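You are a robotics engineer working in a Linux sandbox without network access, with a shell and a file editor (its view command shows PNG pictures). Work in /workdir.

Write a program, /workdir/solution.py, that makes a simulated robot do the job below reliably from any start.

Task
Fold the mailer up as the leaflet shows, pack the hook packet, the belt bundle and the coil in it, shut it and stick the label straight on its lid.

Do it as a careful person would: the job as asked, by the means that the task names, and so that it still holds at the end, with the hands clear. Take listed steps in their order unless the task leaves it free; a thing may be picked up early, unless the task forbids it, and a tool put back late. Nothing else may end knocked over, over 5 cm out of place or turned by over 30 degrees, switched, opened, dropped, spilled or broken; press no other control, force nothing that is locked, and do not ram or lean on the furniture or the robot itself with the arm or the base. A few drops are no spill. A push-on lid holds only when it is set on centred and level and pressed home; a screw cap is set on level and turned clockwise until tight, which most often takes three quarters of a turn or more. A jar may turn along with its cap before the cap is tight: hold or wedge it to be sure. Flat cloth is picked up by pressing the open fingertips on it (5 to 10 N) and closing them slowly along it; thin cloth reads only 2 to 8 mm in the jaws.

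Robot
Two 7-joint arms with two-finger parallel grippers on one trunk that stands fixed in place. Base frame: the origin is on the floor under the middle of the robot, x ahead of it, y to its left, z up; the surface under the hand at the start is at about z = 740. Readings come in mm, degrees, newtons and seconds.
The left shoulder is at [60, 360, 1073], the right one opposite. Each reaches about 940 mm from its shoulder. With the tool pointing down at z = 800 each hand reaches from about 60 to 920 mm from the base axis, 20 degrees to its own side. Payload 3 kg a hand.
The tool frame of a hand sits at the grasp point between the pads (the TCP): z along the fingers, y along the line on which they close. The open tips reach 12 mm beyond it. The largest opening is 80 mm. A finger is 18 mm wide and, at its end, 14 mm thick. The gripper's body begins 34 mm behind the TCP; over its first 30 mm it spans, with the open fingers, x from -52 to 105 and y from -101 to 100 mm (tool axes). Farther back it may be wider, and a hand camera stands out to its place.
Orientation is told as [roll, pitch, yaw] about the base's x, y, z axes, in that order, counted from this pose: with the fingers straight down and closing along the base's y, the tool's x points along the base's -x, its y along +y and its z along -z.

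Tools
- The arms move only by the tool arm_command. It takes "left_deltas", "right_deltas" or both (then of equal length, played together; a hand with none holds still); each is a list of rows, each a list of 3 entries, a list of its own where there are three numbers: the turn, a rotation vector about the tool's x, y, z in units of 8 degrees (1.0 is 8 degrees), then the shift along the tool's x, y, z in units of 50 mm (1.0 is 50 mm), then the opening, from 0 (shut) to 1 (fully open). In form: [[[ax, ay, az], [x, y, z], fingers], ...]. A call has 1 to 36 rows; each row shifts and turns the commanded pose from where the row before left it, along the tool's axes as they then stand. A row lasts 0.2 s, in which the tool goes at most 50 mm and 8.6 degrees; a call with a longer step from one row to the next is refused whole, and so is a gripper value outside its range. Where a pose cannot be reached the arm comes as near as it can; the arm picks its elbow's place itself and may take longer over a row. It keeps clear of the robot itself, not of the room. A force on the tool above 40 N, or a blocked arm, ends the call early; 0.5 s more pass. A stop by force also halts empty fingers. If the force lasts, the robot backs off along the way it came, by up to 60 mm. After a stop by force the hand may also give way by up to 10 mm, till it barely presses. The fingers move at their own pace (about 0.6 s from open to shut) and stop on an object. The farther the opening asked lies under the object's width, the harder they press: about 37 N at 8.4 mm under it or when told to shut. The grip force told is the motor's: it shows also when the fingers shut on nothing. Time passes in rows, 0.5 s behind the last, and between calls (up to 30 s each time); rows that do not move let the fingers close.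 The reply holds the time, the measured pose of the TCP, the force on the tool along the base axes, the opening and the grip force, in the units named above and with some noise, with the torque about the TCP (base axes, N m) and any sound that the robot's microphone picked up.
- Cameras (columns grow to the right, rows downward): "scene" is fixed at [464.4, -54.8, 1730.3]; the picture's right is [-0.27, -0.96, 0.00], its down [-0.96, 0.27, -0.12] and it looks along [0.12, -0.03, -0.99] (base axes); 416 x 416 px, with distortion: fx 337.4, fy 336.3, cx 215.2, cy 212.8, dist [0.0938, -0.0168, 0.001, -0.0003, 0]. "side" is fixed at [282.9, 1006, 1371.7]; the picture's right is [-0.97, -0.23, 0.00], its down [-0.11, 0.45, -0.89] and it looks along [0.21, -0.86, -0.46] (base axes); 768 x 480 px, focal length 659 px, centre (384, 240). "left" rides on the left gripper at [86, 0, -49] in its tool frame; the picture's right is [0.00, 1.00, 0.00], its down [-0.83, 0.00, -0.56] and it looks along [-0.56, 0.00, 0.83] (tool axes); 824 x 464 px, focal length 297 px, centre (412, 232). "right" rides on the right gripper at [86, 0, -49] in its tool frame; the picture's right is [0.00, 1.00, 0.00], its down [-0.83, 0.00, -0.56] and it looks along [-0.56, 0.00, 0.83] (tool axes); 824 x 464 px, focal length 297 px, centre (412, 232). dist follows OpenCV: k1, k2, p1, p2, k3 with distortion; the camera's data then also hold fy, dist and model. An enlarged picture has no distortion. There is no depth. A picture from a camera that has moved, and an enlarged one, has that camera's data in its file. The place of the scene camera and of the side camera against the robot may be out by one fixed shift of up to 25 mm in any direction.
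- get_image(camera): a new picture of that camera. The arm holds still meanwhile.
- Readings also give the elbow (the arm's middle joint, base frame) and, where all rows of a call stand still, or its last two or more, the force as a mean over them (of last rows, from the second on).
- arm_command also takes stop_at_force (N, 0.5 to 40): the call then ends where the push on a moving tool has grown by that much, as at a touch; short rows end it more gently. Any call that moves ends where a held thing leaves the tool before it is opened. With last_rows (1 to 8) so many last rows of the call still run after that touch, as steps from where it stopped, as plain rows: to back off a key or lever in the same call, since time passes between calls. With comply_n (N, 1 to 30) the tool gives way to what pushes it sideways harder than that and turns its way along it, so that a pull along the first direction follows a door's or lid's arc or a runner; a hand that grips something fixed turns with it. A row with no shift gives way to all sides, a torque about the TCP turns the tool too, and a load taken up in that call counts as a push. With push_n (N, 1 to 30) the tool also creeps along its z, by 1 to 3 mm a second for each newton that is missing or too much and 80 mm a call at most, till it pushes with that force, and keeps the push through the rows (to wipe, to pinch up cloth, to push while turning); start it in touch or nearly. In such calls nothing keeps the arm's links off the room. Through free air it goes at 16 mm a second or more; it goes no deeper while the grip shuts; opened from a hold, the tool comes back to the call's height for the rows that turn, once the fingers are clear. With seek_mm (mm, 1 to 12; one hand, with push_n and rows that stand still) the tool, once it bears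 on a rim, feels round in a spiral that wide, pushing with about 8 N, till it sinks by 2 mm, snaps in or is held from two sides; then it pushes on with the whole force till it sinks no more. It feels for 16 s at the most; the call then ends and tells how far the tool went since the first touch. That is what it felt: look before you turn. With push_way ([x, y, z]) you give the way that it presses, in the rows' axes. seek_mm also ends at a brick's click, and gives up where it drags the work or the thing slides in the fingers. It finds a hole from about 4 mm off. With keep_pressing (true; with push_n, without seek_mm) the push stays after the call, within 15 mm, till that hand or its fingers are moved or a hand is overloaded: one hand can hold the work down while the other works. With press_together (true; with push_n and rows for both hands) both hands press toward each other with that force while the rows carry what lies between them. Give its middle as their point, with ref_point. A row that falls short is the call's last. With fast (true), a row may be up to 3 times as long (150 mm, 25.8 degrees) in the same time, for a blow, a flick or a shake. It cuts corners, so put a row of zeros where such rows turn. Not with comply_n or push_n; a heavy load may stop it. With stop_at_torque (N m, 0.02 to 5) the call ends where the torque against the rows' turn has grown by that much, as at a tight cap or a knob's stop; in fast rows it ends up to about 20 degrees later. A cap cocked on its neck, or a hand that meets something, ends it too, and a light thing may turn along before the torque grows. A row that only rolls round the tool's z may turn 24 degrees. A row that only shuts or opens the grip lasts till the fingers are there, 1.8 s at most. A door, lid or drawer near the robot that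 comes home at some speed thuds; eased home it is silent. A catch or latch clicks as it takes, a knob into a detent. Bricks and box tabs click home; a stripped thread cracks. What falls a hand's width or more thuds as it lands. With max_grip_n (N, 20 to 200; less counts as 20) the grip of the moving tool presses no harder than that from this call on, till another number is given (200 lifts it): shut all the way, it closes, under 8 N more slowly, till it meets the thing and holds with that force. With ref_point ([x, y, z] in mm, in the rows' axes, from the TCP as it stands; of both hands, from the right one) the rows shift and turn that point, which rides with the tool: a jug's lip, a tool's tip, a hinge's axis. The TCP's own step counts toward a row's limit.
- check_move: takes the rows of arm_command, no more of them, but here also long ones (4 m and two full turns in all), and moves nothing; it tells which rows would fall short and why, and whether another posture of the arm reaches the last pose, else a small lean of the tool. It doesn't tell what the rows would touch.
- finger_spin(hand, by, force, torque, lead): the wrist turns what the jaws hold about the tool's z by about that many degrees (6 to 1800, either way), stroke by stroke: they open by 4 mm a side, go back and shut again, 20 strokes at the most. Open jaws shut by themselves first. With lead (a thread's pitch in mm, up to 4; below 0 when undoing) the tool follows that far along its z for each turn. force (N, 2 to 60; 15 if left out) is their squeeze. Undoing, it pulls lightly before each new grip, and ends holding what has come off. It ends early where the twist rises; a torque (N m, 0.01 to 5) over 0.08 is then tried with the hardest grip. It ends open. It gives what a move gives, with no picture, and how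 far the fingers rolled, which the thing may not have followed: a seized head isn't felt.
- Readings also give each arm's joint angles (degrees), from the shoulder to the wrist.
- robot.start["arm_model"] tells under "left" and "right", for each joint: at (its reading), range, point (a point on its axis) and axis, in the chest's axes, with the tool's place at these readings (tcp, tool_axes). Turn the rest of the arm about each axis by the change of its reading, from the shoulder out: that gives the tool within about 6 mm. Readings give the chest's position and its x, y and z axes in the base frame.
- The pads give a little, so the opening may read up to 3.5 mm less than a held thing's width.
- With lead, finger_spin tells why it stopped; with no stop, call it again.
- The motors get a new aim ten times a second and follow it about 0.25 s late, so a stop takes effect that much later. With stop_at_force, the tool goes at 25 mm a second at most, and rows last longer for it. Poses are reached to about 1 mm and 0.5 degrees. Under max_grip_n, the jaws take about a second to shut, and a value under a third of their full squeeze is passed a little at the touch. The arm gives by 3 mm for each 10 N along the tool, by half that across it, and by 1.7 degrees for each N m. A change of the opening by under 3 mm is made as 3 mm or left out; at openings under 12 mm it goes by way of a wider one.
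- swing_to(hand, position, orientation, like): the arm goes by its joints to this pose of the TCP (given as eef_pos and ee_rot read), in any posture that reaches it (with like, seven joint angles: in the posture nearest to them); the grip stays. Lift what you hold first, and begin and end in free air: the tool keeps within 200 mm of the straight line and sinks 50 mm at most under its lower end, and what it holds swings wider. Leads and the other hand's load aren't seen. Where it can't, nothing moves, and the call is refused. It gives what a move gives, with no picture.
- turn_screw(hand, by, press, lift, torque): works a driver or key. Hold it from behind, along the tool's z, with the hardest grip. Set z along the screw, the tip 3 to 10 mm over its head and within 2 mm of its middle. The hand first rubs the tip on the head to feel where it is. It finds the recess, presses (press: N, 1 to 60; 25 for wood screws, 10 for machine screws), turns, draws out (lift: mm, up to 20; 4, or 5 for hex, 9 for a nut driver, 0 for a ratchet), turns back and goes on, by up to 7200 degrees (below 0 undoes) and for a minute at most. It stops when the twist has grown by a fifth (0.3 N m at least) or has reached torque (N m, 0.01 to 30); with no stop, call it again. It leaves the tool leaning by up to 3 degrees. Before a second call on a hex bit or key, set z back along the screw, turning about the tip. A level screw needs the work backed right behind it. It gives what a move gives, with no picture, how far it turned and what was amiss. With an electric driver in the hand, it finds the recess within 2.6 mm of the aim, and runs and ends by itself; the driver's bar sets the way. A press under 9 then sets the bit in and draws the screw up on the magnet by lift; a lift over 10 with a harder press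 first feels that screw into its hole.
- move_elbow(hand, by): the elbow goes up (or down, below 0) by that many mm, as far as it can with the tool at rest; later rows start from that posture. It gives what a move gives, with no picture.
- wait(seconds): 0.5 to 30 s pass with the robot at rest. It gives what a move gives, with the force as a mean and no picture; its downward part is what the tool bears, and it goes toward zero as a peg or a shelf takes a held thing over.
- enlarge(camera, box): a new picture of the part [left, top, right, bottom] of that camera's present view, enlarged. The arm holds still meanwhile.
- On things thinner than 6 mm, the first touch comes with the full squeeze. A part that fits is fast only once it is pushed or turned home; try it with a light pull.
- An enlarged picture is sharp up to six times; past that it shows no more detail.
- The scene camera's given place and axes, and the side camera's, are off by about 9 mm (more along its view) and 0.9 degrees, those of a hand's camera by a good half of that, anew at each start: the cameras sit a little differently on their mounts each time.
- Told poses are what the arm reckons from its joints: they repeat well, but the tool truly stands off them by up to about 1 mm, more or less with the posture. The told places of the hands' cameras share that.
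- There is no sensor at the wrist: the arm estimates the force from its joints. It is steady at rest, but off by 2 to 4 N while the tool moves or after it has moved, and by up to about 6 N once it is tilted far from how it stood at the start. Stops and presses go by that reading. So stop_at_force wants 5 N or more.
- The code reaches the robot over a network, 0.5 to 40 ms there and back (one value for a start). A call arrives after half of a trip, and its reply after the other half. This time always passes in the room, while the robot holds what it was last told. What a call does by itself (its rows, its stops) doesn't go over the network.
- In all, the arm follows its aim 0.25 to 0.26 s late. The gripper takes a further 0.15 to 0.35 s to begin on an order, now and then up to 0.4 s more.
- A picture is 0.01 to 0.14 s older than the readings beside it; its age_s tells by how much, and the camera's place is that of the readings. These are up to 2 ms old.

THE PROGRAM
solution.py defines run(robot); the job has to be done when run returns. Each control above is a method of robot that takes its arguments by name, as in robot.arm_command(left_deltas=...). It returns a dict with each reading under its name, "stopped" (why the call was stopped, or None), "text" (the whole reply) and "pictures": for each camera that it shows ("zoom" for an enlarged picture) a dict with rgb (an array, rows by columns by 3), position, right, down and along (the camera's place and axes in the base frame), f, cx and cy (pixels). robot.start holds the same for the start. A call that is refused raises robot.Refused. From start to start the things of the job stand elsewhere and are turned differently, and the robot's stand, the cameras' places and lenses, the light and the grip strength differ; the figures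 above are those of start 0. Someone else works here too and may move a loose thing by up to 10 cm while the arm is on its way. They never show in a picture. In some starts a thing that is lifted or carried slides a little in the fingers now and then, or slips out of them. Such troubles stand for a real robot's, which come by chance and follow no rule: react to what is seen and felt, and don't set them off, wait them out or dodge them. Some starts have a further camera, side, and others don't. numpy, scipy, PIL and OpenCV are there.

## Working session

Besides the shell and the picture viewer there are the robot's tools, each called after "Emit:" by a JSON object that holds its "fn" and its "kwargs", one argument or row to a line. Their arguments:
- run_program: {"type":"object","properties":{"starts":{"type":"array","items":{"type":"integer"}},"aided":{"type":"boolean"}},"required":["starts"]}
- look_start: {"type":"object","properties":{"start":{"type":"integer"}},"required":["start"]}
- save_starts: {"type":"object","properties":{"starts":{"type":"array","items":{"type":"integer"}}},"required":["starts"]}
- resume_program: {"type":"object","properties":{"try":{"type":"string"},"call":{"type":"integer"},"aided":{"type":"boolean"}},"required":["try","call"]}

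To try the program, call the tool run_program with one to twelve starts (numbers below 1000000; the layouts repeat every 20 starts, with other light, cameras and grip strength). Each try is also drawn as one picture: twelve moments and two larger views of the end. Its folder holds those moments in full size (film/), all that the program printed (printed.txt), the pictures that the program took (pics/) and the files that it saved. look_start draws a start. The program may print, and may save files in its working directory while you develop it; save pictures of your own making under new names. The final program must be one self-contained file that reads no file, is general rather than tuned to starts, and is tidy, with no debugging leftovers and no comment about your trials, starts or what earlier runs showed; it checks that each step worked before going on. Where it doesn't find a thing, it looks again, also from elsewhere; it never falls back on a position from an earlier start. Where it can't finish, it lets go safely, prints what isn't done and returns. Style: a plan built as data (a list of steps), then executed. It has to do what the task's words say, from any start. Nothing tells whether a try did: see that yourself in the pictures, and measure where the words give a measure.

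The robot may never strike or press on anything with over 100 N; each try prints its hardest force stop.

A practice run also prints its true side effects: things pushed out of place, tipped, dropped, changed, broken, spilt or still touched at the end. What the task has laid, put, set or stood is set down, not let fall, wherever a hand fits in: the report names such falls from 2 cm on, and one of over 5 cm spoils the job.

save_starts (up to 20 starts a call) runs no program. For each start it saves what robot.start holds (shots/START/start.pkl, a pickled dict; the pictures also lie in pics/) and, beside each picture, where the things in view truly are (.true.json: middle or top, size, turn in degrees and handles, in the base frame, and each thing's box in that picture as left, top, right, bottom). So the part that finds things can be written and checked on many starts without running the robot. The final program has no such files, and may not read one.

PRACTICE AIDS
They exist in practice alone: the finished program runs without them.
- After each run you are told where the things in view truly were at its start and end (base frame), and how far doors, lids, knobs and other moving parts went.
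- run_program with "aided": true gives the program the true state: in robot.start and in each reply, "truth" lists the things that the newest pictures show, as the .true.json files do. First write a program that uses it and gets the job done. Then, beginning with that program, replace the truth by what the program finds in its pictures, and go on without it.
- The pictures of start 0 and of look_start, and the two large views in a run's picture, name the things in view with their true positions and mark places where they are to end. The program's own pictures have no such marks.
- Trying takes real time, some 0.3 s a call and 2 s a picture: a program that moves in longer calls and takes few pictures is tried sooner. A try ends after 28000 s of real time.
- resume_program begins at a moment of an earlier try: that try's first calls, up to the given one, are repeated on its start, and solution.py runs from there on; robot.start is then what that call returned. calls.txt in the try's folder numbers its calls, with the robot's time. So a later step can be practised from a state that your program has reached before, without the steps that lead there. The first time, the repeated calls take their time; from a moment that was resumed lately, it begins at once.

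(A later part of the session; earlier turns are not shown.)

```bash
cd /workdir && cat src/d_job.py
```

```text
# ---------------------------------------------------------------- the bench and what is on it

ROBOT_FRONT = 185.0  # the blank must not come nearer to the robot
OVERHANG = 11.0      # of the blank over the bench's edge, where its front wall is lifted
MIDDLE = 40.0        # from the middle of the base toward the lid: the point that the blank is turned about
SURVEY = [(520, 130, 90, 22), (420, 190, 0, 25), (620, 190, 180, 25), (400, 400, 0, 25), (650, 380, 180, 25)]

# Rectangles ((u from, to), (v from, to)) in the mailer's frame.
BLANK_ZONES = [((-250, 250), (-54, 54)), ((-150, 150), (-122, 210)), ((-88, 88), (210, 291))]
HAND_ZONES = [((0, 305), (-120, 170)), ((0, 430), (-35, 35))]   # where the right hand is as low as the feeder
BOX_ZONES = [((-110, 160), (-60, 130))]                         # the folded box with its open lid
WORK_ZONE = ((-300, 300), (-500, 300))                          # where no loose thing may lie


def distance_to(zone, frame, points):
    """How far points on the bench lie from a rectangle of a frame; below zero inside it."""
    low, high = np.transpose(zone)
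    local = (points[..., :2] - frame.origin[:2]) @ frame.axes[:2, :2]
    beyond = np.maximum(low - local, local - high)
    return norm(np.maximum(beyond, 0)) + np.minimum(beyond.max(axis=-1), 0)


class Job:
    """What is known of the bench and of the things on it."""

    def __init__(self, robot):
        self.arms = Arms(robot)
        self.eyes = Eyes(self.arms)
        self.mailer = self.label = self.feeder = None
        self.items, self.packed, self.doubts = {}, set(), {}
        self.edge = self.back = self.bare = self.spot = None
        self.locked, self.labelled = set(), False

    @property
    def place(self):
        """Where the mailer is worked on."""
        return level(*self.spot, -90)

    @property
    def flat_place(self):
        """The same as long as the lid lies flat and needs room."""
        return level(min(self.spot[0], self.back - 300), self.spot[1], -90)

    @property
    def edge_place(self):
        return level(self.edge - OVERHANG + 122, self.spot[1], -90)

    def expect(self, folds, doubt=12.0):
        """Notes what creases should now be like; the next look measures them."""
        self.mailer.folds.update(folds)
        self.doubts.update(dict.fromkeys(folds, doubt))

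    def views(self, ways):
        self.arms.visit(ways)
        return [self.eyes.view(side) for side in ways]

    def look(self):
        """Draws both hands back to the mailer's sides and finds it anew."""
        middle, views = level(*self.mailer.frame.point((0, MIDDLE, 0))[:2], -90), []
        for swing in (0, 35, -35):
            views += self.views({side: lookout(middle, (0, 0, 45), 90 - side * (90 + swing), 48, 430)
                                 for side in HANDS})
            if self.find_mailer(views):
                return
        raise Failed("the mailer is not to be found")

    def find_mailer(self, views):
        mailer, share = self.eyes.mailer(views, self.mailer, self.doubts)
        if share < 0.6:
            flat = self.mailer.angle("back") < 20 and self.eyes.blank(views)
            guess = Mailer(flat.frame, self.mailer.folds) if flat else self.mailer
            mailer, share = self.eyes.mailer(views, guess, self.doubts, 6.0 if flat else 50.0)
        if share >= 0.6:
            self.mailer, self.doubts = mailer, {}
        return share >= 0.6

    def crowding(self, frame, zones, margin=30.0):
        """Grows as these zones of a frame come within the margin of the feeder."""
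        return max(0.0, margin - min(distance_to(zone, frame, self.feeder).min() for zone in zones)) ** 2

    def blank_crowding(self, frame):
        """Grows as the flat blank comes near the feeder, the leaflet or the robot."""
        x = frame.point([(u, v, 0) for us, vs in BLANK_ZONES for u in us for v in vs])[:, 0]
        return self.crowding(frame, BLANK_ZONES) + max(0.0, x.max() + 10 - self.back, ROBOT_FRONT - x.min()) ** 2

    def let_go(self):
        """Sets down what the hands carry, opens them and lifts them clear, wherever they are."""
        arms = self.arms
        for side in sorted(HANDS, key=lambda side: arms.width(side) < 5):
            arms.aim[side] = arms.pose(side)
            if arms.tip(side)[2] < BENCH + 220:
                if arms.gap[side] == 0 and arms.width(side) > 30:
                    arms.send({side: [Way(np.array([*arms.aim[side][0][:2], BENCH + TIP + 5]))]}, stop_at_force=7)
                arms.send({side: [Way(gap=min(OPEN, arms.width(side) + 30), rows=4)]})
                clear = Way(*arms.aim[side]).back(50)
                arms.send({side: [clear, Way(np.array([*clear.point[:2], BENCH + 260]))]})


def survey(job):
    """Finds the blank, the things to pack, the label and the bounds of the free bench."""
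    eyes, views = job.eyes, []
    for count, (x, y, camera, tilt) in enumerate(SURVEY, 1):
        views += job.views({side: lookout(level(x, -side * y, 0), (0, 0, 0), -side * camera, tilt, 420)
                            for side in HANDS})
        blank = count >= 3 and eyes.blank(views)
        job.mailer = blank and eyes.calibrate(views, blank)
        if job.mailer:
            job.edge, job.back, job.bare = eyes.front_edge(views), eyes.back_limit(views, job.mailer), eyes.bare(views)
            job.label = eyes.label(views, job.edge)
            job.items = {item: eyes.item(views, item) for item in ITEMS}
            if job.label and all(job.items.values()):
                job.feeder = job.label.point(np.insert(along_outline(FEEDER, 20)[0], 2, 0, axis=1))
                job.spot = choose_spot(job)
                return
    raise Failed("not everything was found")


def choose_spot(job):
    """The work place nearest to the middle at which blank and hands keep clear of the feeder."""
    def cost(spot):
        job.spot = spot
        return (job.crowding(job.place, HAND_ZONES, 15) + job.crowding(job.edge_place, BLANK_ZONES)
                + job.crowding(job.flat_place, BLANK_ZONES) + 0.2 * abs(spot[0] - 480) + 0.1 * abs(spot[1]))

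    nearest = max(460, job.edge + 115)
    return min(((x, y) for x in nearest + np.arange(0, 50, 10) for y in range(-20, 220, 10)), key=cost)


def choose_lid_spot(job):
    """The same for the folded box, which needs less room, while the hands have to reach farther for its lid."""
    nearest = max(450, job.edge + 85)
    return min(((x, y) for x in nearest + np.arange(0, 40, 10) for y in range(-10, 220, 10)),
               key=lambda spot: job.crowding(level(*spot, -90), BOX_ZONES) + 0.1 * norm(np.subtract(spot, (465, -10))))


# ---------------------------------------------------------------- sliding the flat blank

SKIM = 1.0                         # height of fingertips that push the flat card
CORNER = np.array([159.0, 69.5])   # of a shut hand that stands between an ear and a side wall


@dataclass(frozen=True)
class Cage:
    """Shut fingers in two opposite inner corners of the blank; the right hand's corner has these signs of u and v."""
    u: int
    v: int

    def way(self, side, frame, slack, z, rows=1):
        corner = side * (CORNER + slack) * (self.u, self.v)
        return frame.way((*corner, z), tool(90 - 90 * side * self.u), 0, rows=rows)

    def cost(self, job, frames):
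        """Low if the hands stay side by side and clear of the feeder while the blank goes through these frames."""
        zones = [np.sort(np.array(zone) * [[side * self.u], [side * self.v]])
                 for side in HANDS for zone in (((109, 190), (-32, 171)), ((190, 264), (54, 85)))]
        apart = np.array([-2 * frame.axes[1, :2] @ (CORNER * (self.u, self.v)) for frame in frames])
        cramped = sum(cramp(side, self.way(side, frame, 0, 10)) ** 2 for side in HANDS for frame in frames)
        return (sum(3 * job.crowding(frame, zones, 25) for frame in frames) + cramped
                + 100 * (np.maximum(110 - apart, 0) ** 2).sum() + 0.02 * (350 - apart.min()))


CAGES = [Cage(u, v) for u in (1, -1) for v in (1, -1)]


def pose_of(frame):
    """The x and y of the blank's middle, and its yaw within half a turn of facing the robot."""
    return (*frame.point((0, MIDDLE, 0))[:2], wrap(frame.yaw + 90) - 90)


def between(job, poses, step):
    """Frames of the blank along straight legs between poses, a step apart at most."""
    legs = [np.linspace(start, end, int(norm((end - start) * (1, 1, 5.6)) / step) + 2)[1:]
            for start, end in zip(np.array(poses), np.array(poses[1:]))]
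    return [level(*pose).moved(0, -MIDDLE, 0) for pose in np.vstack([poses[:1], *legs])]


def plan_slide(job):
    """The legs, as (cage, start, end), that take the blank to a free place, turn it there and bring it to the edge."""
    start, goal = pose_of(job.mailer.frame), pose_of(job.edge_place)

    def plan(centre):
        poses = [start, (*centre, start[2]), (*centre, np.clip(start[2], -178, -2)), (*centre, -90), goal]
        legs = [leg for leg in zip(poses, poses[1:]) if norm(np.subtract(*leg)) > 4] or [(start, goal)]
        frames = [between(job, leg, 60) for leg in legs]
        costs = [{cage: cage.cost(job, stretch) for cage in CAGES} for stretch in frames]
        total, cages = min(((sum(map(dict.get, costs, cages)) + 100 * len(list(groupby(cages))), cages)
                            for cages in product(CAGES, repeat=len(legs))), key=lambda option: option[0])
        total += sum(map(job.blank_crowding, sum(frames, []))) + 0.3 * norm(np.diff(poses, axis=0)[:, :2]).sum()
        return total, [(cage, *leg) for cage, leg in zip(cages, legs)]

    centres = [(x, y) for x in np.arange(max(goal[0], 440), 640, 40) for y in range(-120, 240, 40)]
    return min(map(plan, [start[:2], goal[:2]] + centres), key=lambda option: option[0])[1]


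def at_edge(job):
    frame, goal = job.mailer.frame, job.edge_place
    u, v, _ = goal.local(frame.point((FRONT_PINCH.spot[0], -122, 0)))
    return abs(u - FRONT_PINCH.spot[0]) < 15 and abs(v + 122) < 4 and abs(wrap(frame.yaw - goal.yaw)) < 4


def slide_blank(job):
    """Makes the next stroke of the blank's way to the bench's edge."""
    arms, eyes = job.arms, job.eyes
    cage, legs = next(groupby(plan_slide(job), key=lambda leg: leg[0]))
    start = job.mailer.frame
    frames = between(job, [pose_of(start)] + [end for *_, end in legs], 11.5)
    arms.travel({side: [cage.way(side, start, 9, z) for z in (110, 9)] for side in HANDS})
    seen, share = eyes.mailer([eyes.view(side) for side in HANDS], job.mailer, {})
    if share < 0.35 or norm(seen.frame.origin - start.origin) > 6:
        raise Failed("the blank is not between the fingers")
    arms.work({side: [cage.way(side, start, 7, SKIM, rows=6), Way()] for side in HANDS})
    if max(arms.tip(side)[2] for side in HANDS) > BENCH + CARD - 0.7:
        raise Failed("a finger stands on the blank")
    job.mailer.frame = frames[-1]
    arms.work({side: [cage.way(side, start, 0, SKIM, rows=3)] + [cage.way(side, frame, 0, SKIM) for frame in frames]
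               + [Way(rows=2)] for side in HANDS})
    arms.travel({side: [cage.way(side, frames[-1], 5, z) for z in (4, 110)] for side in HANDS})


# ---------------------------------------------------------------- the things to pack

CARRY = 26.0         # things are carried this low, to be safe if they slip


def in_the_way(job):
    """A test for points on the bench: would a thing there be hit by the blank or by the hands that fold it?"""
    frames = [frame for _, *leg in plan_slide(job) for frame in between(job, leg, 50)]

    def test(points, margin=0.0):
        swept = np.min([distance_to(zone, frame, points) for frame in frames for zone in BLANK_ZONES], axis=0)
        return (swept < 50 + margin) | (distance_to(WORK_ZONE, job.place, points) < margin)
    return test


def way_is_clear(job):
    return not in_the_way(job)(np.array([frame.origin for frame in job.items.values()])).any()


def clear_the_way(job):
    """Moves the things that are in the way to the nearest bare places on the left."""
    arms, blocked = job.arms, in_the_way(job)
    cells = GRID[::4, ::4]
    roomy = cv2.distanceTransform(np.uint8(job.bare), cv2.DIST_L2, 5)[::4, ::4] * CELL > 45
    places = cells[roomy & (cells[..., 0] < min(700, job.back - 80)) & (cells[..., 1] > job.spot[1])]
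    places = places[~blocked(places, 12.0) & (norm(places - SHOULDERS[LEFT][:2]) > 320)]
    for item in sorted(ITEMS, key=lambda item: -job.items[item].origin[1]):
        if blocked(job.items[item].origin):
            frame = pick(job, item)
            room = np.min([norm(places - job.items[other].origin[:2]) for other in ITEMS if other != item], axis=0)
            goal = min(zip(norm(places - frame.origin[:2]) + 10 * np.maximum(105 - room, 0), map(tuple, places)))[1]
            job.items[item] = goal = level(*goal, frame.yaw)
            held = Way(*arms.aim[LEFT])
            arms.travel({LEFT: [frame.carrying(held, goal)]})
            check_item(job, item)
            arms.work({LEFT: [frame.carrying(held, goal.moved(0, 0, 0.5 - CARRY), rows=8)]})
            arms.leave(LEFT, item.width + 18, 60)


def over_item(job, item, z, gap=None, rows=1):
    """The upright left hand over an item, turned so that the fingers have room and the hand keeps off the mailer."""
    frame, others = job.items[item], np.array([job.items[other].origin for other in ITEMS if other != item])
    standing = BLANK.rim_points(job.mailer.slabs())
    standing = standing[standing[:, 2] > BENCH + 35]

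    def cost(camera):
        hand = level(*frame.origin[:2], camera)
        fingers = distance_to(((-9, 9), (-item.width / 2 - 25, item.width / 2 + 25)), hand, others).min() - 35
        body = min(distance_to(zone, hand, standing).min(initial=100)
                   for zone in (((-50, 31), (-101, 101)), ((0, 105), (-16, 16))))
        return max(0, 10 - fingers) + max(0, 20 - body) + 0.02 * abs(camera - 135)

    cameras = range(0, 250, 15) if item.round else [frame.yaw + turns * 180 for turns in (-1, 0, 1, 2)]
    camera = min((camera for camera in cameras if -10 <= camera <= 260), key=cost)
    return level(*frame.origin[:2], 0).way((0, 0, z), tool(camera), gap, rows=rows)


def search_item(job, item):
    """Looks for an item around the place where it last was."""
    around, views = level(*job.items[item].origin[:2], 0), []
    for camera in (90, 180, 10):
        views += job.views({LEFT: lookout(around, (0, 0, 0), camera, 22, 380)})
        frame = job.eyes.item(views, item)
        if frame:
            return frame
    raise Failed(f"the {item.name} is not to be found")


def pick(job, item):
    """Lifts an item a little with the left hand; gives the frame in which it lay."""
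    arms, over = job.arms, partial(over_item, job, item)
    for _ in range(4):
        arms.travel({LEFT: [over(120, OPEN), over(55)]})
        before, seen = job.items[item], job.eyes.item([job.eyes.view(LEFT)], item)
        job.items[item] = seen or search_item(job, item)
        if seen and norm(seen.origin - before.origin) < 20:
            arms.travel({LEFT: [over(30, item.width + 22)]})
            arms.work({LEFT: [over(item.grip, rows=7), Way(gap=0, rows=5), over(item.grip + CARRY, rows=3)]})
            check_item(job, item)
            return seen
    raise Failed(f"the {item.name} does not stay where it is seen")


def check_item(job, item):
    if abs(job.arms.width(LEFT) - item.width) > 6:
        raise Failed(f"the {item.name} is not in the fingers")


def pack(job, item):
    """Sets an item down in the mailer; a round one is then nudged toward its side wall."""
    arms, frame, side = job.arms, job.mailer.frame, np.sign(item.place)
    axes, z = about_y(-15 * side) @ tool(-90), 17 if side else 28

    def way(u, height, gap=None, rows=1):
        return frame.way((u, 2, height), axes, gap, rows=rows)

    pick(job, item)
    job.items[item] = level(*frame.point((-240, -5, 0))[:2], frame.yaw + 90)
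    arms.travel({LEFT: [frame.way((-240, -5, item.grip + CARRY), tool(-90))]})
    check_item(job, item)
    arms.travel({LEFT: [frame.way((-200, -5, 105), tool(-90)), way(0.6 * item.place, 105), way(0.8 * item.place, 70)]})
    arms.work({LEFT: [way(item.place, z, rows=8), Way(gap=item.width + 6, rows=4)]})
    if side:
        arms.work({LEFT: [way(item.place + 3 * side, z + 1, item.width - 8, 4),
                          way(item.place - 2 * side, z + 4, item.width + 4, 3)]})
    arms.travel({LEFT: [way(0.8 * item.place, 70), way(0.6 * item.place, 110), frame.way((0, 5, 150), tool(-90), OPEN)]})
    seen = job.eyes.item([job.eyes.view(LEFT)], item, CARD)
    if seen and (abs(frame.local(seen.origin)[:2]) < (80, 35)).all():
        job.packed.add(item)
        job.items[item] = seen
```

```bash
cd /workdir && cat src/e_steps.py src/f_plan.py; cat dev/harness.py
```

```text
# ---------------------------------------------------------------- front and back walls

FRONT_PINCH = Pinch("front", (36, -103), 90, 0)
WING_PINCH = Pinch(("wing", LEFT), (-129, 188), -25, -115)
FLAP_PINCH = Pinch("flap", (52, 270), -90, 0)
FRONT_HOLDS = {side: Pinch("front", (70 * side, -102), 90 + 15 * side, 90 - 75 * side) for side in HANDS}


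def closing(start, end=0):
    """Openings for shutting the hand in steps, so that one finger can be kept in place meanwhile."""
    return [*np.arange(start - 10, end + 15, -10.0), end]


def lift_front(job):
    """Gets the flat front wall into the right hand.

    A finger reaches down past the overhanging edge and lifts it while the left hand backs the blank's far end;
    the hand then leans until the edge rests on that finger, and shuts."""
    arms, frame, place = job.arms, job.mailer.frame, job.flat_place

    def stop(frame, slack, z, rows=1):
        return frame.way((-106 - max(slack, 0), 222 + slack, z), tool(-90, 12, -90), 0, at=(9, 0, TIP), rows=rows)

    def lip(frame, slack, z, lean, depth, gap=OPEN, rows=1):
        spot = (FRONT_PINCH.spot[0], -122 - slack, z)
        return finger_way(frame, NEAR, spot, tool(0, lean, -90), gap, depth, rows)

    arms.travel({LEFT: [stop(frame, 8, z) for z in (130, 6)], RIGHT: [lip(frame, 6, z, 10, 6) for z in (130, 12)]})
    arms.work({LEFT: [stop(frame, 6, SKIM, 4), stop(frame, -7.5, SKIM, 6)],
               RIGHT: [lip(frame, 5, 0, 10, 6), lip(frame, 0, 0, 10, 6)]})
    arms.work({RIGHT: [lip(frame, -1, 50, 20, 6, rows=7)]})
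    job.mailer.frame = place
    arms.work({LEFT: [stop(place, -7.5, SKIM, 14)], RIGHT: [lip(place, -1, 50, 48, 6)]})
    arms.work({RIGHT: [lip(place, -1, 50, 48, 20, rows=6)]})
    arms.work({RIGHT: [lip(place, -1, 49, 48, 20, gap, 3) for gap in closing(OPEN)] + [Way(rows=4)]})
    arms.travel({LEFT: [stop(place, 15, 5), stop(place, 15, 150), place.way((-260, 120, 220), tool(-130))]})
    arms.check_grip(RIGHT)


def fold_front(job):
    """Folds the front wall well over, so that it springs back to nearly upright."""
    arms, place = job.arms, job.flat_place
    if job.mailer.angle("front") > 28:
        arms.take(RIGHT, FRONT_PINCH.way(job.mailer.frame, job.mailer.folds, 60))
    elif at_edge(job):
        lift_front(job)
    else:
        return slide_blank(job)
    job.mailer.frame = place
    job.expect({"front": 77})
    arms.work({RIGHT: [FRONT_PINCH.way(place, {"front": angle}, rows=3) for angle in (60, 75, 90, 105, 118, 128)]})
    arms.wait(9)
    arms.work({RIGHT: [FRONT_PINCH.way(place, {"front": angle}, rows=2) for angle in (110, 95, 80)]})
    arms.leave(RIGHT, 40)


def wing_way(frame, back, lid, wing=0, gap=0, rows=3):
    return WING_PINCH.way(frame, {"back": back, "lid": lid, ("wing", LEFT): wing}, gap, rows)


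def presser(frame, z, rows=1):
    """The open right hand on the flat right side of the blank."""
    return frame.way((215, 0, z), tool(0), 66, rows=rows)


def lift_wing(job):
    """The right hand tilts the blank by its front wall, so that the left hand can take the flat lid by a wing."""
    arms, frame, front = job.arms, job.flat_place, {"front": job.mailer.angle("front")}
    arms.take(RIGHT, FRONT_PINCH.way(job.mailer.frame, front, 50))
    job.mailer.frame = frame
    rolled, pitched = frame.turned(about_y(12), (175, 0, 0)), frame.turned(about_x(18), (0, -54, 0))
    arms.work({RIGHT: [FRONT_PINCH.way(frame, front), FRONT_PINCH.way(rolled, front, rows=6)]})
    arms.take(LEFT, wing_way(rolled.moved(0, 0, -8), 0, 0, 20, OPEN, 1))
    arms.work({LEFT: [wing_way(pitched, 0, 0, 25, rows=8)], RIGHT: [FRONT_PINCH.way(pitched, front)]})
    arms.leave(RIGHT, 40, 60)
    arms.travel({RIGHT: [presser(frame, 110), presser(frame, 50)]})
    arms.work({LEFT: [wing_way(frame.moved(0, 4, 0), 30, 0, 25, rows=8)], RIGHT: [presser(frame, 6)]})


def fold_back(job):
    """Swings the lid over by its wing until the back wall takes a set, and bends the lid back meanwhile."""
    arms, start = job.arms, job.mailer.angle("back")
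    if start < 30:
        lift_wing(job)
    else:
        arms.travel({RIGHT: [presser(job.mailer.frame, z) for z in (150, 10)]})
    frame = job.mailer.frame
    arms.work({RIGHT: [presser(frame, -3, 7)]})
    arms.bear_down(RIGHT, 10.5)
    if start >= 30:
        arms.take(LEFT, WING_PINCH.way(frame, job.mailer.folds, 70))
    job.expect({"back": 86, "lid": -28, ("back ear", LEFT): -20, ("back ear", RIGHT): -20})
    inward = 1.0
    for stroke in ([(45, 0, 12), (60, -3), (75, -3), (90, -12)], [(110, -30)], [(122, -42)], [(131, -51)],
                   [(139, -58)], [(146, -60)], [(152, -62)], [(157, -64)], [(162, -66)]):
        ways = [wing_way(frame.moved(0, *(-inward * ray(folds[0]))), *folds) for folds in stroke if folds[0] > start]
        arms.work({LEFT: ways or [Way()]})
        back = stroke[-1][0]
        strain = (frame.local(arms.pose(LEFT)[0]) - frame.local(arms.aim[LEFT][0]))[1:] @ ray(back) - 1
        if back <= 90:
            inward -= strain
        elif back < 140:
            frame = frame.moved(0, np.clip(strain / ray(back)[0], -6, 6), 0)
        elif arms.read(LEFT, "contact_force")[2] > 20:
            arms.wait(3)
            if arms.read(LEFT, "contact_force")[2] > 25:
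                break
    arms.wait(10)
    arms.work({LEFT: [wing_way(frame, *folds) for folds in ((140, -56), (120, -42), (100, -32), (88, -26))]})
    arms.leave(LEFT, 30, 60)
    arms.travel({RIGHT: [presser(frame, 140)]})


# ---------------------------------------------------------------- ears and side walls

def hold_front(job, side):
    """Takes the front wall, stands it upright at the work place and presses it down; gives the hand's pose."""
    arms, hold, upright = job.arms, FRONT_HOLDS[side], {"front": 90}
    arms.take(side, hold.way(job.mailer.frame, job.mailer.folds, 50))
    arms.work({side: [hold.way(job.mailer.frame, upright, rows=2), hold.way(job.place, upright, rows=2)]})
    job.mailer.frame = job.place
    job.doubts.update(dict.fromkeys(("front", "back", "lid"), 6.0))
    return arms.bear_down(side)


def hook(frame, side, u, v, z, gap=70, rows=1):
    """The hand reaching in from one side, leaning far out; its far finger is at v."""
    return finger_way(frame, FAR, (side * u, v, z), tool(90 + 90 * side, 50, 90 - 90 * side), gap, rows=rows)


def nudge_back(job, side):
    """Draws a back wall that leans outward upright again by the lid's wing."""
    arms, frame = job.arms, job.place
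    if job.mailer.angle("back") < 89:
        behind = panel_point("lid", (0, 170, 0), job.mailer.folds)[1] + 30
        above = hook(frame, side, 200, 20, 170)
        arms.travel({side: [above, hook(frame, side, 200, behind, 110), hook(frame, side, 139, behind, 103)]})
        arms.work({side: [hook(frame, side, 139, 90, 103, rows=3), hook(frame, side, 139, 59, 103, rows=4)]})
        arms.travel({side: [hook(frame, side, 139, 110, 103, rows=8), hook(frame, side, 200, 110, 120), above]})
        job.expect({"back": 86}, 6.0)


def hook_back_ear(job, side):
    """Brings a back ear out from under the lid's wing."""
    arms, frame = job.arms, job.place
    arms.travel({side: [hook(frame, side, u, 98, z) for u, z in ((200, 110), (185, 40), (133, 20))]})
    arms.work({side: [hook(frame, side, u, v, 20, gap, 3) for u, v, gap in ((133, 56, 70), (127, 38, 50), (116, 24, 30))]
               + [Way(rows=5)]})
    arms.travel({side: [hook(frame, side, *place, 30) for place in ((135, 45, 20), (185, 45, 60), (200, 30, 120))]})


def push_ear(job, side, end, wall):
    """Sweeps an ear far over with the shut fingers, so that it springs back to square."""
    arms, frame = job.arms, job.place
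    ear = ("back ear" if end == FAR else "front ear", side)

    def way(angle, out=0, up=0, rows=1):
        lean = np.interp(angle, [-25, 0, 45, 110], [38, 33, 20, 5]) if end == FAR else 0
        height = np.interp(angle, [30, 110], [40, 35]) if end == FAR else 36
        radius = np.interp(angle, [0, 60, 90, 120], [37, 33, 35, 31])
        axes = about_y(side * np.interp(angle, [60, 120], [0, 4])) @ tool(-90, lean, -90)
        touch = panel_point(ear, (side * (100 + radius), end * (54 + height), -CARD / 2),
                            {"front": wall, "back": wall, ear: angle})
        corner = (end * np.interp(angle, [75, 105], [9, -9]), -side * np.sign(axes[0, 1]) * 14, TIP)
        return frame.way(touch + [side * out, 0, up], axes, 0, at=corner, rows=rows)

    first, last = (15, 154) if end == FAR else (-16, 158)
    job.expect({ear: 90})
    arms.travel({side: [way(first, 30, 70), way(first, 25)]})
    arms.work({side: [way(angle, rows=2) for angle in (first, 30, 60, 80, 100, 120, 140, last)]})
    arms.wait(6)
    arms.travel({side: [way(130), way(105), way(105, 45), way(105, 70, 80)]})


def fold_ears(job, side):
    hold_front(job, -side)
    if job.mailer.angle(("back ear", side)) < 30:
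        hook_back_ear(job, side)
    job.arms.travel({side: [job.place.way((side * 190, -40, 130), tool(-90), 0)]})
    for end, ear, wall in ((NEAR, "front ear", 90), (FAR, "back ear", 83)):
        if job.mailer.angle((ear, side)) < 75:
            push_ear(job, side, end, wall)
    job.arms.leave(-side)


def leading(frame, side, u, z, lean=0, gap=70, rows=3):
    """The hand across a side of the mailer; the place is that of the outer corner of its inner finger."""
    axes = about_y(side * lean) @ tool(-90)
    return frame.way((side * u, -3, z), axes, gap, at=(0, -side * np.sign(axes[0, 1]) * (gap / 2 + 14), TIP), rows=rows)


def roll_side(job, side, held):
    """The holding hand tilts the mailer; one finger goes under the flat side, lifts it and pushes it over the ears."""
    arms, frame = job.arms, job.place
    arms.travel({side: [leading(frame, side, 270, 130, 20, rows=1)]})
    arms.work({-side: [frame.carrying(held, frame.turned(about_y(-12 * side), (-155 * side, 0, 0)), 10)]})
    arms.travel({side: [leading(frame, side, 262, 60, 20, rows=1)]})
    arms.work({side: [leading(frame, side, 231, 60, 20)]})
    arms.work({side: [leading(frame, side, 211, 63, 20)], -side: [replace(held, rows=10)]})
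    arms.bear_down(-side)
    arms.work({side: [leading(frame, side, *place) for place in (
        (188, 88, 18), (158, 106, 13), (125, 116, 8), (98, 118, 4), (72, 110), (54, 90), (48, 70), (48, 55))]})


def gather_side(job, side):
    """For a side that has sprung open: one finger pushes its outer wall upright, the other tips its inner wall in."""
    def way(u, z, lean, gap, rows=3):
        axes = about_y(side * lean) @ tool(-90)
        return job.place.way((side * u, -3, z), axes, gap, at=(0, side * np.sign(axes[0, 1]) * gap / 2, TIP), rows=rows)

    job.arms.travel({side: [way(200, 120, 50, 70, 1), way(170, 38, 50, 70, 1)]})
    job.arms.work({side: [way(*place) for place in (
        (150, 38, 50, 70), (128, 46, 50, 70), (107, 52, 50, 70), (107, 52, 25, 62), (109, 50, 0, 55))]})


def fold_side(job, side):
    """Rolls a side over the ears, squeezes it and presses it down with the palm until its tabs click."""
    arms, frame, clicks = job.arms, job.place, job.arms.clicks

    def astride(z, gap, rows=5):
        return [frame.way((side * 99.7, -3, z), tool(-90), gap, rows=rows), Way()]

    held = hold_front(job, -side)
    if not job.locked:
        nudge_back(job, side)
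    walls = [(panel, side) for panel in ("outer", "top", "inner")]
    flat = job.mailer.angle(walls[0]) < 25
    job.expect(dict(zip(walls, (52, 38, 64))), 25.0)
    if flat:
        roll_side(job, side, held)
    else:
        gather_side(job, side)
    arms.work({side: [leading(frame, side, u, z, gap=gap, rows=5)
                      for u, z, gap in ((48, 42, 55), (56, 33, 42), (70, 29, 24))]}, (JOLT, SNAP))
    arms.work({-side: [replace(held, rows=3)]})
    for depth in (13, 11):
        for z, gap in ((31, 7), (20, 7), (depth, 7), (depth, 20)):
            arms.work({side: astride(z, gap)}, (JOLT, SNAP))
        if arms.clicks >= clicks + 2:
            job.locked.add(side)
            job.expect(dict.fromkeys(walls, 90.0), 3.0)
            break
        arms.work({side: astride(31, 24)})
    arms.work({side: astride(40, OPEN)})
    arms.travel({side: astride(130, OPEN, 1)})
    arms.leave(-side)


# ---------------------------------------------------------------- the lid

def hold_side(job):
    """The left hand takes the left wall, squares the mailer at the work place and presses it down."""
    def way(frame, gap, rows=1):
        return frame.way((-99.7, -27, 54), tool(-90, 32, -90), gap, rows=rows)

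    job.arms.take(LEFT, way(job.mailer.frame, 40))
    job.arms.work({LEFT: [way(job.place, 0, 2)]})
    job.mailer.frame = job.place
    job.doubts["lid"] = 10.0
    job.arms.bear_down(LEFT, 6.5)


def fold_wing(job, side):
    """Pushes a wing forward from behind, then squeezes it against the lid so that it springs back to square."""
    arms, job.spot = job.arms, choose_lid_spot(job)
    if side == LEFT:
        hold_front(job, RIGHT)
    else:
        hold_side(job)
    lid = Mailer(job.place, {"back": 90, "lid": min(job.mailer.angle("lid"), -22)}).slab("lid")

    def way(u, ahead, gap, slant=70, v=184, rows=4):
        """The leading finger's outer face stands `ahead` of the lid; the fingers slant inward from along the lid."""
        axes = edgewise(-90 - side * slant, -90 + side * (90 - slant))
        return lid.way((side * u, v, CARD / 2 + ahead - 14 - gap / 2), axes, gap, rows=rows)

    above = job.place.way((side * 190, 60, 250), tool(90 - 90 * side), 0)
    job.expect({("wing", side): 93, "lid": -16})
    arms.travel({side: [above, way(155, -22, 0, 30, 250, 1), way(140, -22, 0, 35, rows=1)]})
    arms.work({side: [way(*place) for place in ((138, 20, 0, 35), (128, 48, 0, 40), (110, 60, 0, 50), (100, 58, 50, 60),
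                                                (80, 54, 46), (66, 50, 40), (62, 34, 17))]})
    arms.wait(6)
    arms.work({side: [way(62, 55, 50)]})
    arms.travel({side: [way(105, 70, 70, 60, rows=1), way(135, 70, 70, 35, 240, 1), replace(above, gap=70)]})
    arms.leave(-side)


def fold_flap(job):
    arms, frame = job.arms, job.place

    def way(lid, flap, gap=0, rows=3):
        return FLAP_PINCH.way(frame, {"back": 90, "lid": lid, "flap": flap}, gap, rows)

    hold_side(job)
    arms.travel({RIGHT: [frame.way((120, 100, 290), tool(0), 70)]})
    arms.take(RIGHT, FLAP_PINCH.way(frame, job.mailer.folds, 70))
    job.expect({"flap": 43, "lid": -15})
    arms.work({RIGHT: [way(-42, 35), way(-45, 70), way(-45, 100)]})
    arms.wait(3)
    arms.work({RIGHT: [way(-38, 58)]})
    arms.leave(RIGHT, 30, 50)
    arms.leave(LEFT)


def shut_lid(job):
    """Takes lid and flap in the open fork of the fingers, leads the flap in behind the front wall and presses home."""
    arms, frame = job.arms, job.place

    def fork(lid, flap, gap, lean, off=0, rows=3):
        spot = panel_point("flap", (52, 263, -CARD / 2 - off), {"back": 90, "lid": lid, "flap": flap})
        return finger_way(frame, NEAR, spot, tool(0, lean, -90), gap, rows=rows)

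    def heel(lid, gap, lean, rows=3):
        spot = panel_point("lid", (52, 193, -CARD / 2), {"back": 90, "lid": lid})
        return finger_way(frame, FAR, spot, tool(0, lean, -90), gap, rows=rows)

    hold_side(job)
    arms.travel({RIGHT: [frame.way((52, 110, 285), tool(0, -15, -90), 55), fork(-38, 55, 55, -32, 30, 1)]})
    arms.work({RIGHT: [fork(lid, flap, 55, -32) for lid, flap in ((-33, 57), (-22, 70), (-12, 88), (-5, 105), (-2, 120))]
               + [fork(-2, 120, 38, -32, rows=4)]})
    arms.leave(LEFT, 40, 60)
    arms.travel({LEFT: [frame.way((-260, -100, 220), tool(-110))]})
    job.expect({"lid": 92, "flap": 88})
    arms.work({RIGHT: [fork(lid, 120, 38, lid - 30) for lid in (15, 30, 42, 49, 54, 60, 66)]})
    arms.work({RIGHT: [heel(66, 48, 24, 4), heel(69, 78, 8, 4)]})
    arms.work({RIGHT: [heel(lid, 78, 0) for lid in (78, 86, 92, 95)]})
    arms.wait(10)
    arms.travel({RIGHT: [Way(arms.aim[RIGHT][0] + 90 * UP)]})


# ---------------------------------------------------------------- the label

LABEL_PLACE = 20.0   # right of the middle of the lid, as on the leaflet


def peel_label(job):
    """Bends the label's free end up with one finger, pinches it and peels it off the feeder."""
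    arms, eyes = job.arms, job.eyes
    job.label = label = eyes.label(job.views({RIGHT: lookout(job.label, (0, 0, 0), 0, 30, 200)}), job.edge)
    if not label:
        raise Failed("there is no label on the feeder")

    def way(v, z, gap=OPEN, rows=2):
        return finger_way(label, NEAR, (0, v, z), tool(0, 12, -90), gap, 14, rows)

    arms.travel({RIGHT: [way(-54, 50)]})
    arms.work({RIGHT: [way(-54, 0, rows=4)] + [way(*((PEEL_BAR, 0) + 22.5 * ray(180 - angle))) for angle in (0, 20, 40, 60)]
               + [way(-24, 25, gap) for gap in range(80, -1, -10)] + [Way(rows=3)]})
    arms.work({RIGHT: [way(-15, 45, 0, 4), way(-5, 70, 0, 4), way(-10, 130, 0, 6)]})


def lay_label(job):
    """Rolls the hanging label out on the lid from its far end, holds it down to free the finger, and dabs it on."""
    arms, lid = job.arms, job.mailer.frame.moved(LABEL_PLACE, 0, BOX_HEIGHT)

    def way(finger, v, z, lean, gap=0, rows=3):
        return finger_way(lid, finger, (0, v, z), tool(0, lean, -90), gap, rows=rows)

    arms.travel({RIGHT: [way(NEAR, -5, 110, 45, rows=1)]})
    arms.work({RIGHT: [way(NEAR, *place) for place in ((-5, 60, 45), (-9, 53, 45), (-14, 47, 45), (-18, 40, 45),
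                                                      (-21.7, 29, 45), (-22.5, 20, 30), (-23.4, 14, 12), (-24, 10, -6))]})
    arms.send({RIGHT: [way(NEAR, -24, 10, -6, gap, 2) for gap in (8, 16, 24)] + [Way(rows=2)]})
    arms.work({RIGHT: [way(FAR, 0, z, -6, 24, 4) for z in (1, -4)]})
    arms.work({RIGHT: [way(FAR, 0, -4, -6, gap, 2) for gap in range(28, 68, 4)]})
    arms.travel({RIGHT: [way(FAR, 0, 45, -6, 64, 1)]})
    for v in (-32, -11, 13, 35):
        above, down = (lid.way((0, v, z), tool(-90), 20, rows=rows) for z, rows in ((8, 2), (-4, 6)))
        arms.work({RIGHT: [above, down, above]})
    arms.travel({RIGHT: [lid.way((0, 0, 100), tool(-90), OPEN)]})


def stick_label(job):
    peel_label(job)
    job.eyes.view(RIGHT), job.eyes.view(LEFT)
    lay_label(job)
    lid = job.mailer.frame.moved(LABEL_PLACE, 0, BOX_HEIGHT)
    found = job.eyes.label_on(job.views({RIGHT: lookout(lid, (0, 0, 0), 0, 15, 200)}), lid)
    print(found)
    job.labelled = found is not None


# ---------------------------------------------------------------- the plan

@dataclass
class Step:
    """Something to do, the check that it is done, and how often to try."""
    name: str
    act: Callable
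    done: Callable
    tries: int = 3


def folded_to(least, *creases):
    return lambda job: all(job.mailer.angle(crease) >= least for crease in creases)


PLAN = [
    Step("find everything", survey, lambda job: job.spot is not None, tries=2),
    Step("move the loose things aside", clear_the_way, way_is_clear, tries=5),
    Step("slide the blank to the bench's edge", slide_blank, at_edge, tries=6),
    Step("fold the front wall up", fold_front, folded_to(65, "front"), tries=6),
    Step("fold the back wall up", fold_back, folded_to(80, "back")),
    *[Step(f"fold the {HANDS[side]} ears in", partial(fold_ears, side=side),
           folded_to(75, ("front ear", side), ("back ear", side))) for side in (LEFT, RIGHT)],
    *[Step(f"roll and lock the {HANDS[side]} wall", partial(fold_side, side=side),
           lambda job, side=side: side in job.locked, tries=4) for side in (RIGHT, LEFT)],
    *[Step(f"pack the {item.name}", partial(pack, item=item),
           lambda job, item=item: item in job.packed, tries=4) for item in ITEMS],
    *[Step(f"fold the {HANDS[side]} wing in", partial(fold_wing, side=side),
           folded_to(84, ("wing", side))) for side in (LEFT, RIGHT)],
    Step("fold the tuck flap", fold_flap, folded_to(32, "flap")),
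    Step("shut the lid", shut_lid, folded_to(85, "lid")),
    Step("stick the label on", stick_label, lambda job: job.labelled, tries=2),
]


def carry_out(job, step):
    """Acts and looks until the step's check holds; raises Failed if it never does."""
    for _ in range(step.tries):
        if step.done(job):
            return
        try:
            step.act(job)
        except (Failed, job.arms.robot.Refused) as reason:
            print(f"Trouble at '{step.name}': {reason}")
            job.let_go()
        if job.mailer:
            job.look()
    if not step.done(job):
        raise Failed("the check does not hold")


def run(robot):
    job = Job(robot)
    for index, step in enumerate(PLAN):
        try:
            carry_out(job, step)
        except (Failed, robot.Refused) as reason:
            job.let_go()
            print(f"Gave up ({reason}). Not done: {'; '.join(rest.name for rest in PLAN[index:])}.")
            return
    print("The mailer is folded, packed, shut and labelled.")


# ================================================================ dev harness
import pickle, os, sys, time, inspect, traceback
NAMES={'front':'mailer front wall','back':'mailer back wall','lid':'mailer lid','flap':'mailer tuck flap'}
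for _s,_n in HANDS.items():
    for _k,_v in (('wing','lid wing'),('front ear','front ear'),('back ear','back ear'),('outer','outer wall'),('top','wall top'),('inner','inner wall')): NAMES[_k,_s]='mailer %s %s'%(_n,_v)
def short(k): return k[:2] if isinstance(k,str) else 'LR'[k[1]>0]+''.join(w[0] for w in k[0].split())
LOG=None
def log(*a): print(*a,file=LOG,flush=True)
def tfolds(R,age=1e9): return {k:R.truth[n]['now'] for k,n in NAMES.items() if n in R.truth and R.last['time']-R.truth[n]['at']<=age}
def ftext(f): return ' '.join('%s=%.0f'%(short(k),v) for k,v in f.items() if abs(v)>1.5)
def where():
    fs=[f for f in inspect.stack(0)[2:] if f.function not in('call','play','visit','send','work','travel','note','picture','view','run','carry_out','<listcomp>','<dictcomp>','keep','_run_code','_run_module_code','run_path','<module>','_run_module_as_main','dev_run','<lambda>')]
    return '/'.join('%s:%d'%(f.function,f.lineno) if i==0 else f.function for i,f in enumerate(fs[:2]))
class Rec:
    def __init__(self,robot,first=0):
        self.r=robot; self.start=robot.start; self.Refused=robot.Refused; self.n=first; self.tag='start'; self.truth={}; self.last=dict(robot.start); self.keep(robot.start); self.job=None; self.FAKE=hasattr(robot,'FAKE') and robot.FAKE is True
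    def keep(self,reply):
        self.last.update(reply)
        for t in reply.get('truth') or []: self.truth[t['name']]=dict(t,at=self.last['time'])
    def __getattr__(self,name):
        f=getattr(self.r,name)
        def call(**k):
            self.n+=1; reply=f(**k); self.keep(reply); w=where()
            if self.FAKE: self.r.mark(w,self.tag); return reply
            if name not in('get_image','enlarge','check_move'):
                pickle.dump(dict(n=self.n,name=name,where=w,args=k,reply={k_:v for k_,v in reply.items() if k_ not in('pictures','truth')},aim=dict(self.job.arms.aim),truth={t['name']:t for t in reply.get('truth') or []}),open('moves.pkl','ab'))
            if name in('get_image','enlarge'):
                os.makedirs('v',exist_ok=True); j=self.job
                pickle.dump(dict(pic=list(reply['pictures'].values())[0],camera=k['camera'],tag=self.tag,where=w,truth=dict(self.truth),last={k:v for k,v in self.last.items() if k not in('pictures','arm_model','truth')},
                    state=None if j is None else dict(mount=j.eyes.mount,cast=j.eyes.cast,doubts=dict(j.doubts),folds=j.mailer and dict(j.mailer.folds),frame=j.mailer and [*j.mailer.frame.origin,j.mailer.frame.yaw])),open('v/%04d.pkl'%self.n,'wb'))
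            elif name!='check_move':
                o='%3d %5.1f %s'%(self.n,self.last['time'],w)
                for s,h in HANDS.items():
                    if h+'_deltas' in k or k.get('hand')==h or abs(np.array(reply[h+'_contact_force'])).max()>6:
                        o+=' %s%s w%.1f'%('LR'[s>0],str(np.round(reply[h+'_contact_force']).astype(int).tolist()).replace(' ',''),reply[h+'_width'])
                        if self.job and name=="arm_command" and (mm:=norm(np.array(reply[h+"_eef_pos"])-self.job.arms.aim[s][0]))>1.8: o+=" m%.0f"%mm
                        q=reply[h+'_joint angles']
                        if abs(q[2])>45 or abs(q[4])>70 or q[5]<12: o+=' J%s'%str(np.round(q).astype(int).tolist()).replace(' ','')
                m=self.truth.get('mailer')
                if m and m['at']==self.last['time']: o+=' >%d,%d,%d y%.0f t%d'%(*m['centre'],m['yaw'],m['tilt'])
                ch={k_:v for k_,v in tfolds(self,0).items() if abs(v-self.seen.get(k_,0))>1.9}; self.seen.update(ch)
                log(o,' '.join('%s=%.0f'%(short(k_),v) for k_,v in ch.items()),*[l[:150] for l in reply['text'].split('\n') if not l.startswith(('left_','right_','left j','right j','chest','time','stops'))])
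            return reply
        return call
    seen={}
def joints(a): log('   J',[a.read(s,'joint angles').round().astype(int).tolist() for s in HANDS])
def dev_run(robot,first=0,last=99,state=None,truth_folds=True,truth_pose=False,after=None):
    global LOG
    LOG=open('log.txt','w'); t0=time.time(); saved=state and pickle.load(open('/workdir/runs/'+state,'rb'))
    R=Rec(robot,saved['n'] if saved else 0); job=R.job=Job(R)
    if saved:
        thaw=lambda v: Frame(v[1],v[2]) if isinstance(v,tuple) and v[:1]==('F',) else v
        for k,v in saved['job'].items(): setattr(job,k,thaw(v))
        job.mailer=Mailer(thaw(saved['frame']),saved['folds']); job.items={i:thaw(saved['items'][i.name]) for i in ITEMS}; job.packed={i for i in ITEMS if i.name in saved['packed']}
        job.eyes.mount,job.eyes.cast=saved['eyes'][:2]; R.truth={**saved['truth'],**R.truth}; first=saved['next']
    find=Job.find_mailer
    def find_mailer(job,views):
        guess=dict(job.mailer.folds); doubts=dict(job.doubts); t=time.time()
        fit=job.eyes.mailer
        shares=[]
        def spy(*a,**k): r=fit(*a,**k); shares.append(round(float(r[1]),2)); return r
        job.eyes.mailer=spy; ok=find(job,views); del job.eyes.mailer
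        m=R.truth.get('mailer'); F=job.mailer.frame; tf=tfolds(R)
        log('LOOK',ok,shares,'%.1fs'%(time.time()-t),'at',np.round([*F.origin[:2],F.yaw],1).tolist(),*(['off',np.round([*(F.origin[:2]-m['centre'][:2]),wrap(F.yaw-m['yaw'])],1).tolist(),'tilt',m['tilt'],'|',' '.join('%s %.0f/%s'%(short(k),job.mailer.angle(k),'%.0f'%tf[k] if k in tf and R.truth[NAMES[k]]['at']>R.last['time']-6 else '?') for k in doubts),'| true',ftext(tf)] if m else [ftext(job.mailer.folds)]))
        joints(job.arms)
        if m and truth_folds:
            job.mailer.folds={**job.mailer.folds,**tfolds(R,6)}; job.doubts={}
            if truth_pose or not ok or norm(F.origin[:2]-m['centre'][:2])>5: job.mailer.frame=level(*m['centre'][:2],m['yaw']); log('  pose from truth')
            return True
        return ok
    if R.FAKE: robot.patch(globals(),job)
    else: Job.find_mailer=find_mailer
    import builtins
    globals()['print']=lambda *a,**k: builtins.print(*a,**k) if 'file' in k else (builtins.print(*a,**k),log('!!',*a))
    try:
        for index,step in enumerate(PLAN):
            if not first<=index<=last: continue
            R.tag=step.name; log('== %d %s'%(index,step.name)); carry_out(job,step)
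            if index==0:
                log('edge',job.edge,'back',job.back,'spot',job.spot,'mount',{s:np.round(m,1).tolist() for s,m in job.eyes.mount.items()})
                for n,F in [(i.name,f) for i,f in job.items.items()]+[('label',job.label)]:
                    if n in R.truth: log('  ',n,np.round([*(F.origin[:2]-R.truth[n]['centre'][:2]),wrap(F.yaw-R.truth[n]['yaw'],180)],1).tolist())
            for i in ITEMS+[None]:
                n=i.name if i else 'label'
                if n in R.truth and (step.name.startswith(('pack the '+n,'move the')) and i or 'label' in step.name and not i): log('  ',n,R.truth[n]['centre'],R.truth[n]['yaw'],R.truth[n]['tilt'],'believed',(job.items[i].origin.round() if i else ''))
            freeze=lambda v: ('F',v.origin,v.axes) if isinstance(v,Frame) else v
            pickle.dump(dict(n=R.n,next=index+1,job={k:freeze(v) for k,v in vars(job).items() if k not in('arms','eyes','mailer','items','packed')},frame=freeze(job.mailer.frame),folds=job.mailer.folds,items={i.name:freeze(f) for i,f in job.items.items()},packed=[i.name for i in job.packed],eyes=(job.eyes.mount,job.eyes.cast),truth=R.truth),open('s%d.pkl'%index,'wb'))
            log('-- saved s%d at call %d, real %.0f s'%(index,R.n,time.time()-t0))
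        if after: after(job,R)
        print('ok to step',min(last,len(PLAN)-1))
    except (Failed,robot.Refused) as f:
        print('GAVE UP at',R.tag,':',f); job.let_go()
    except Exception:
        log(traceback.format_exc()); raise
```

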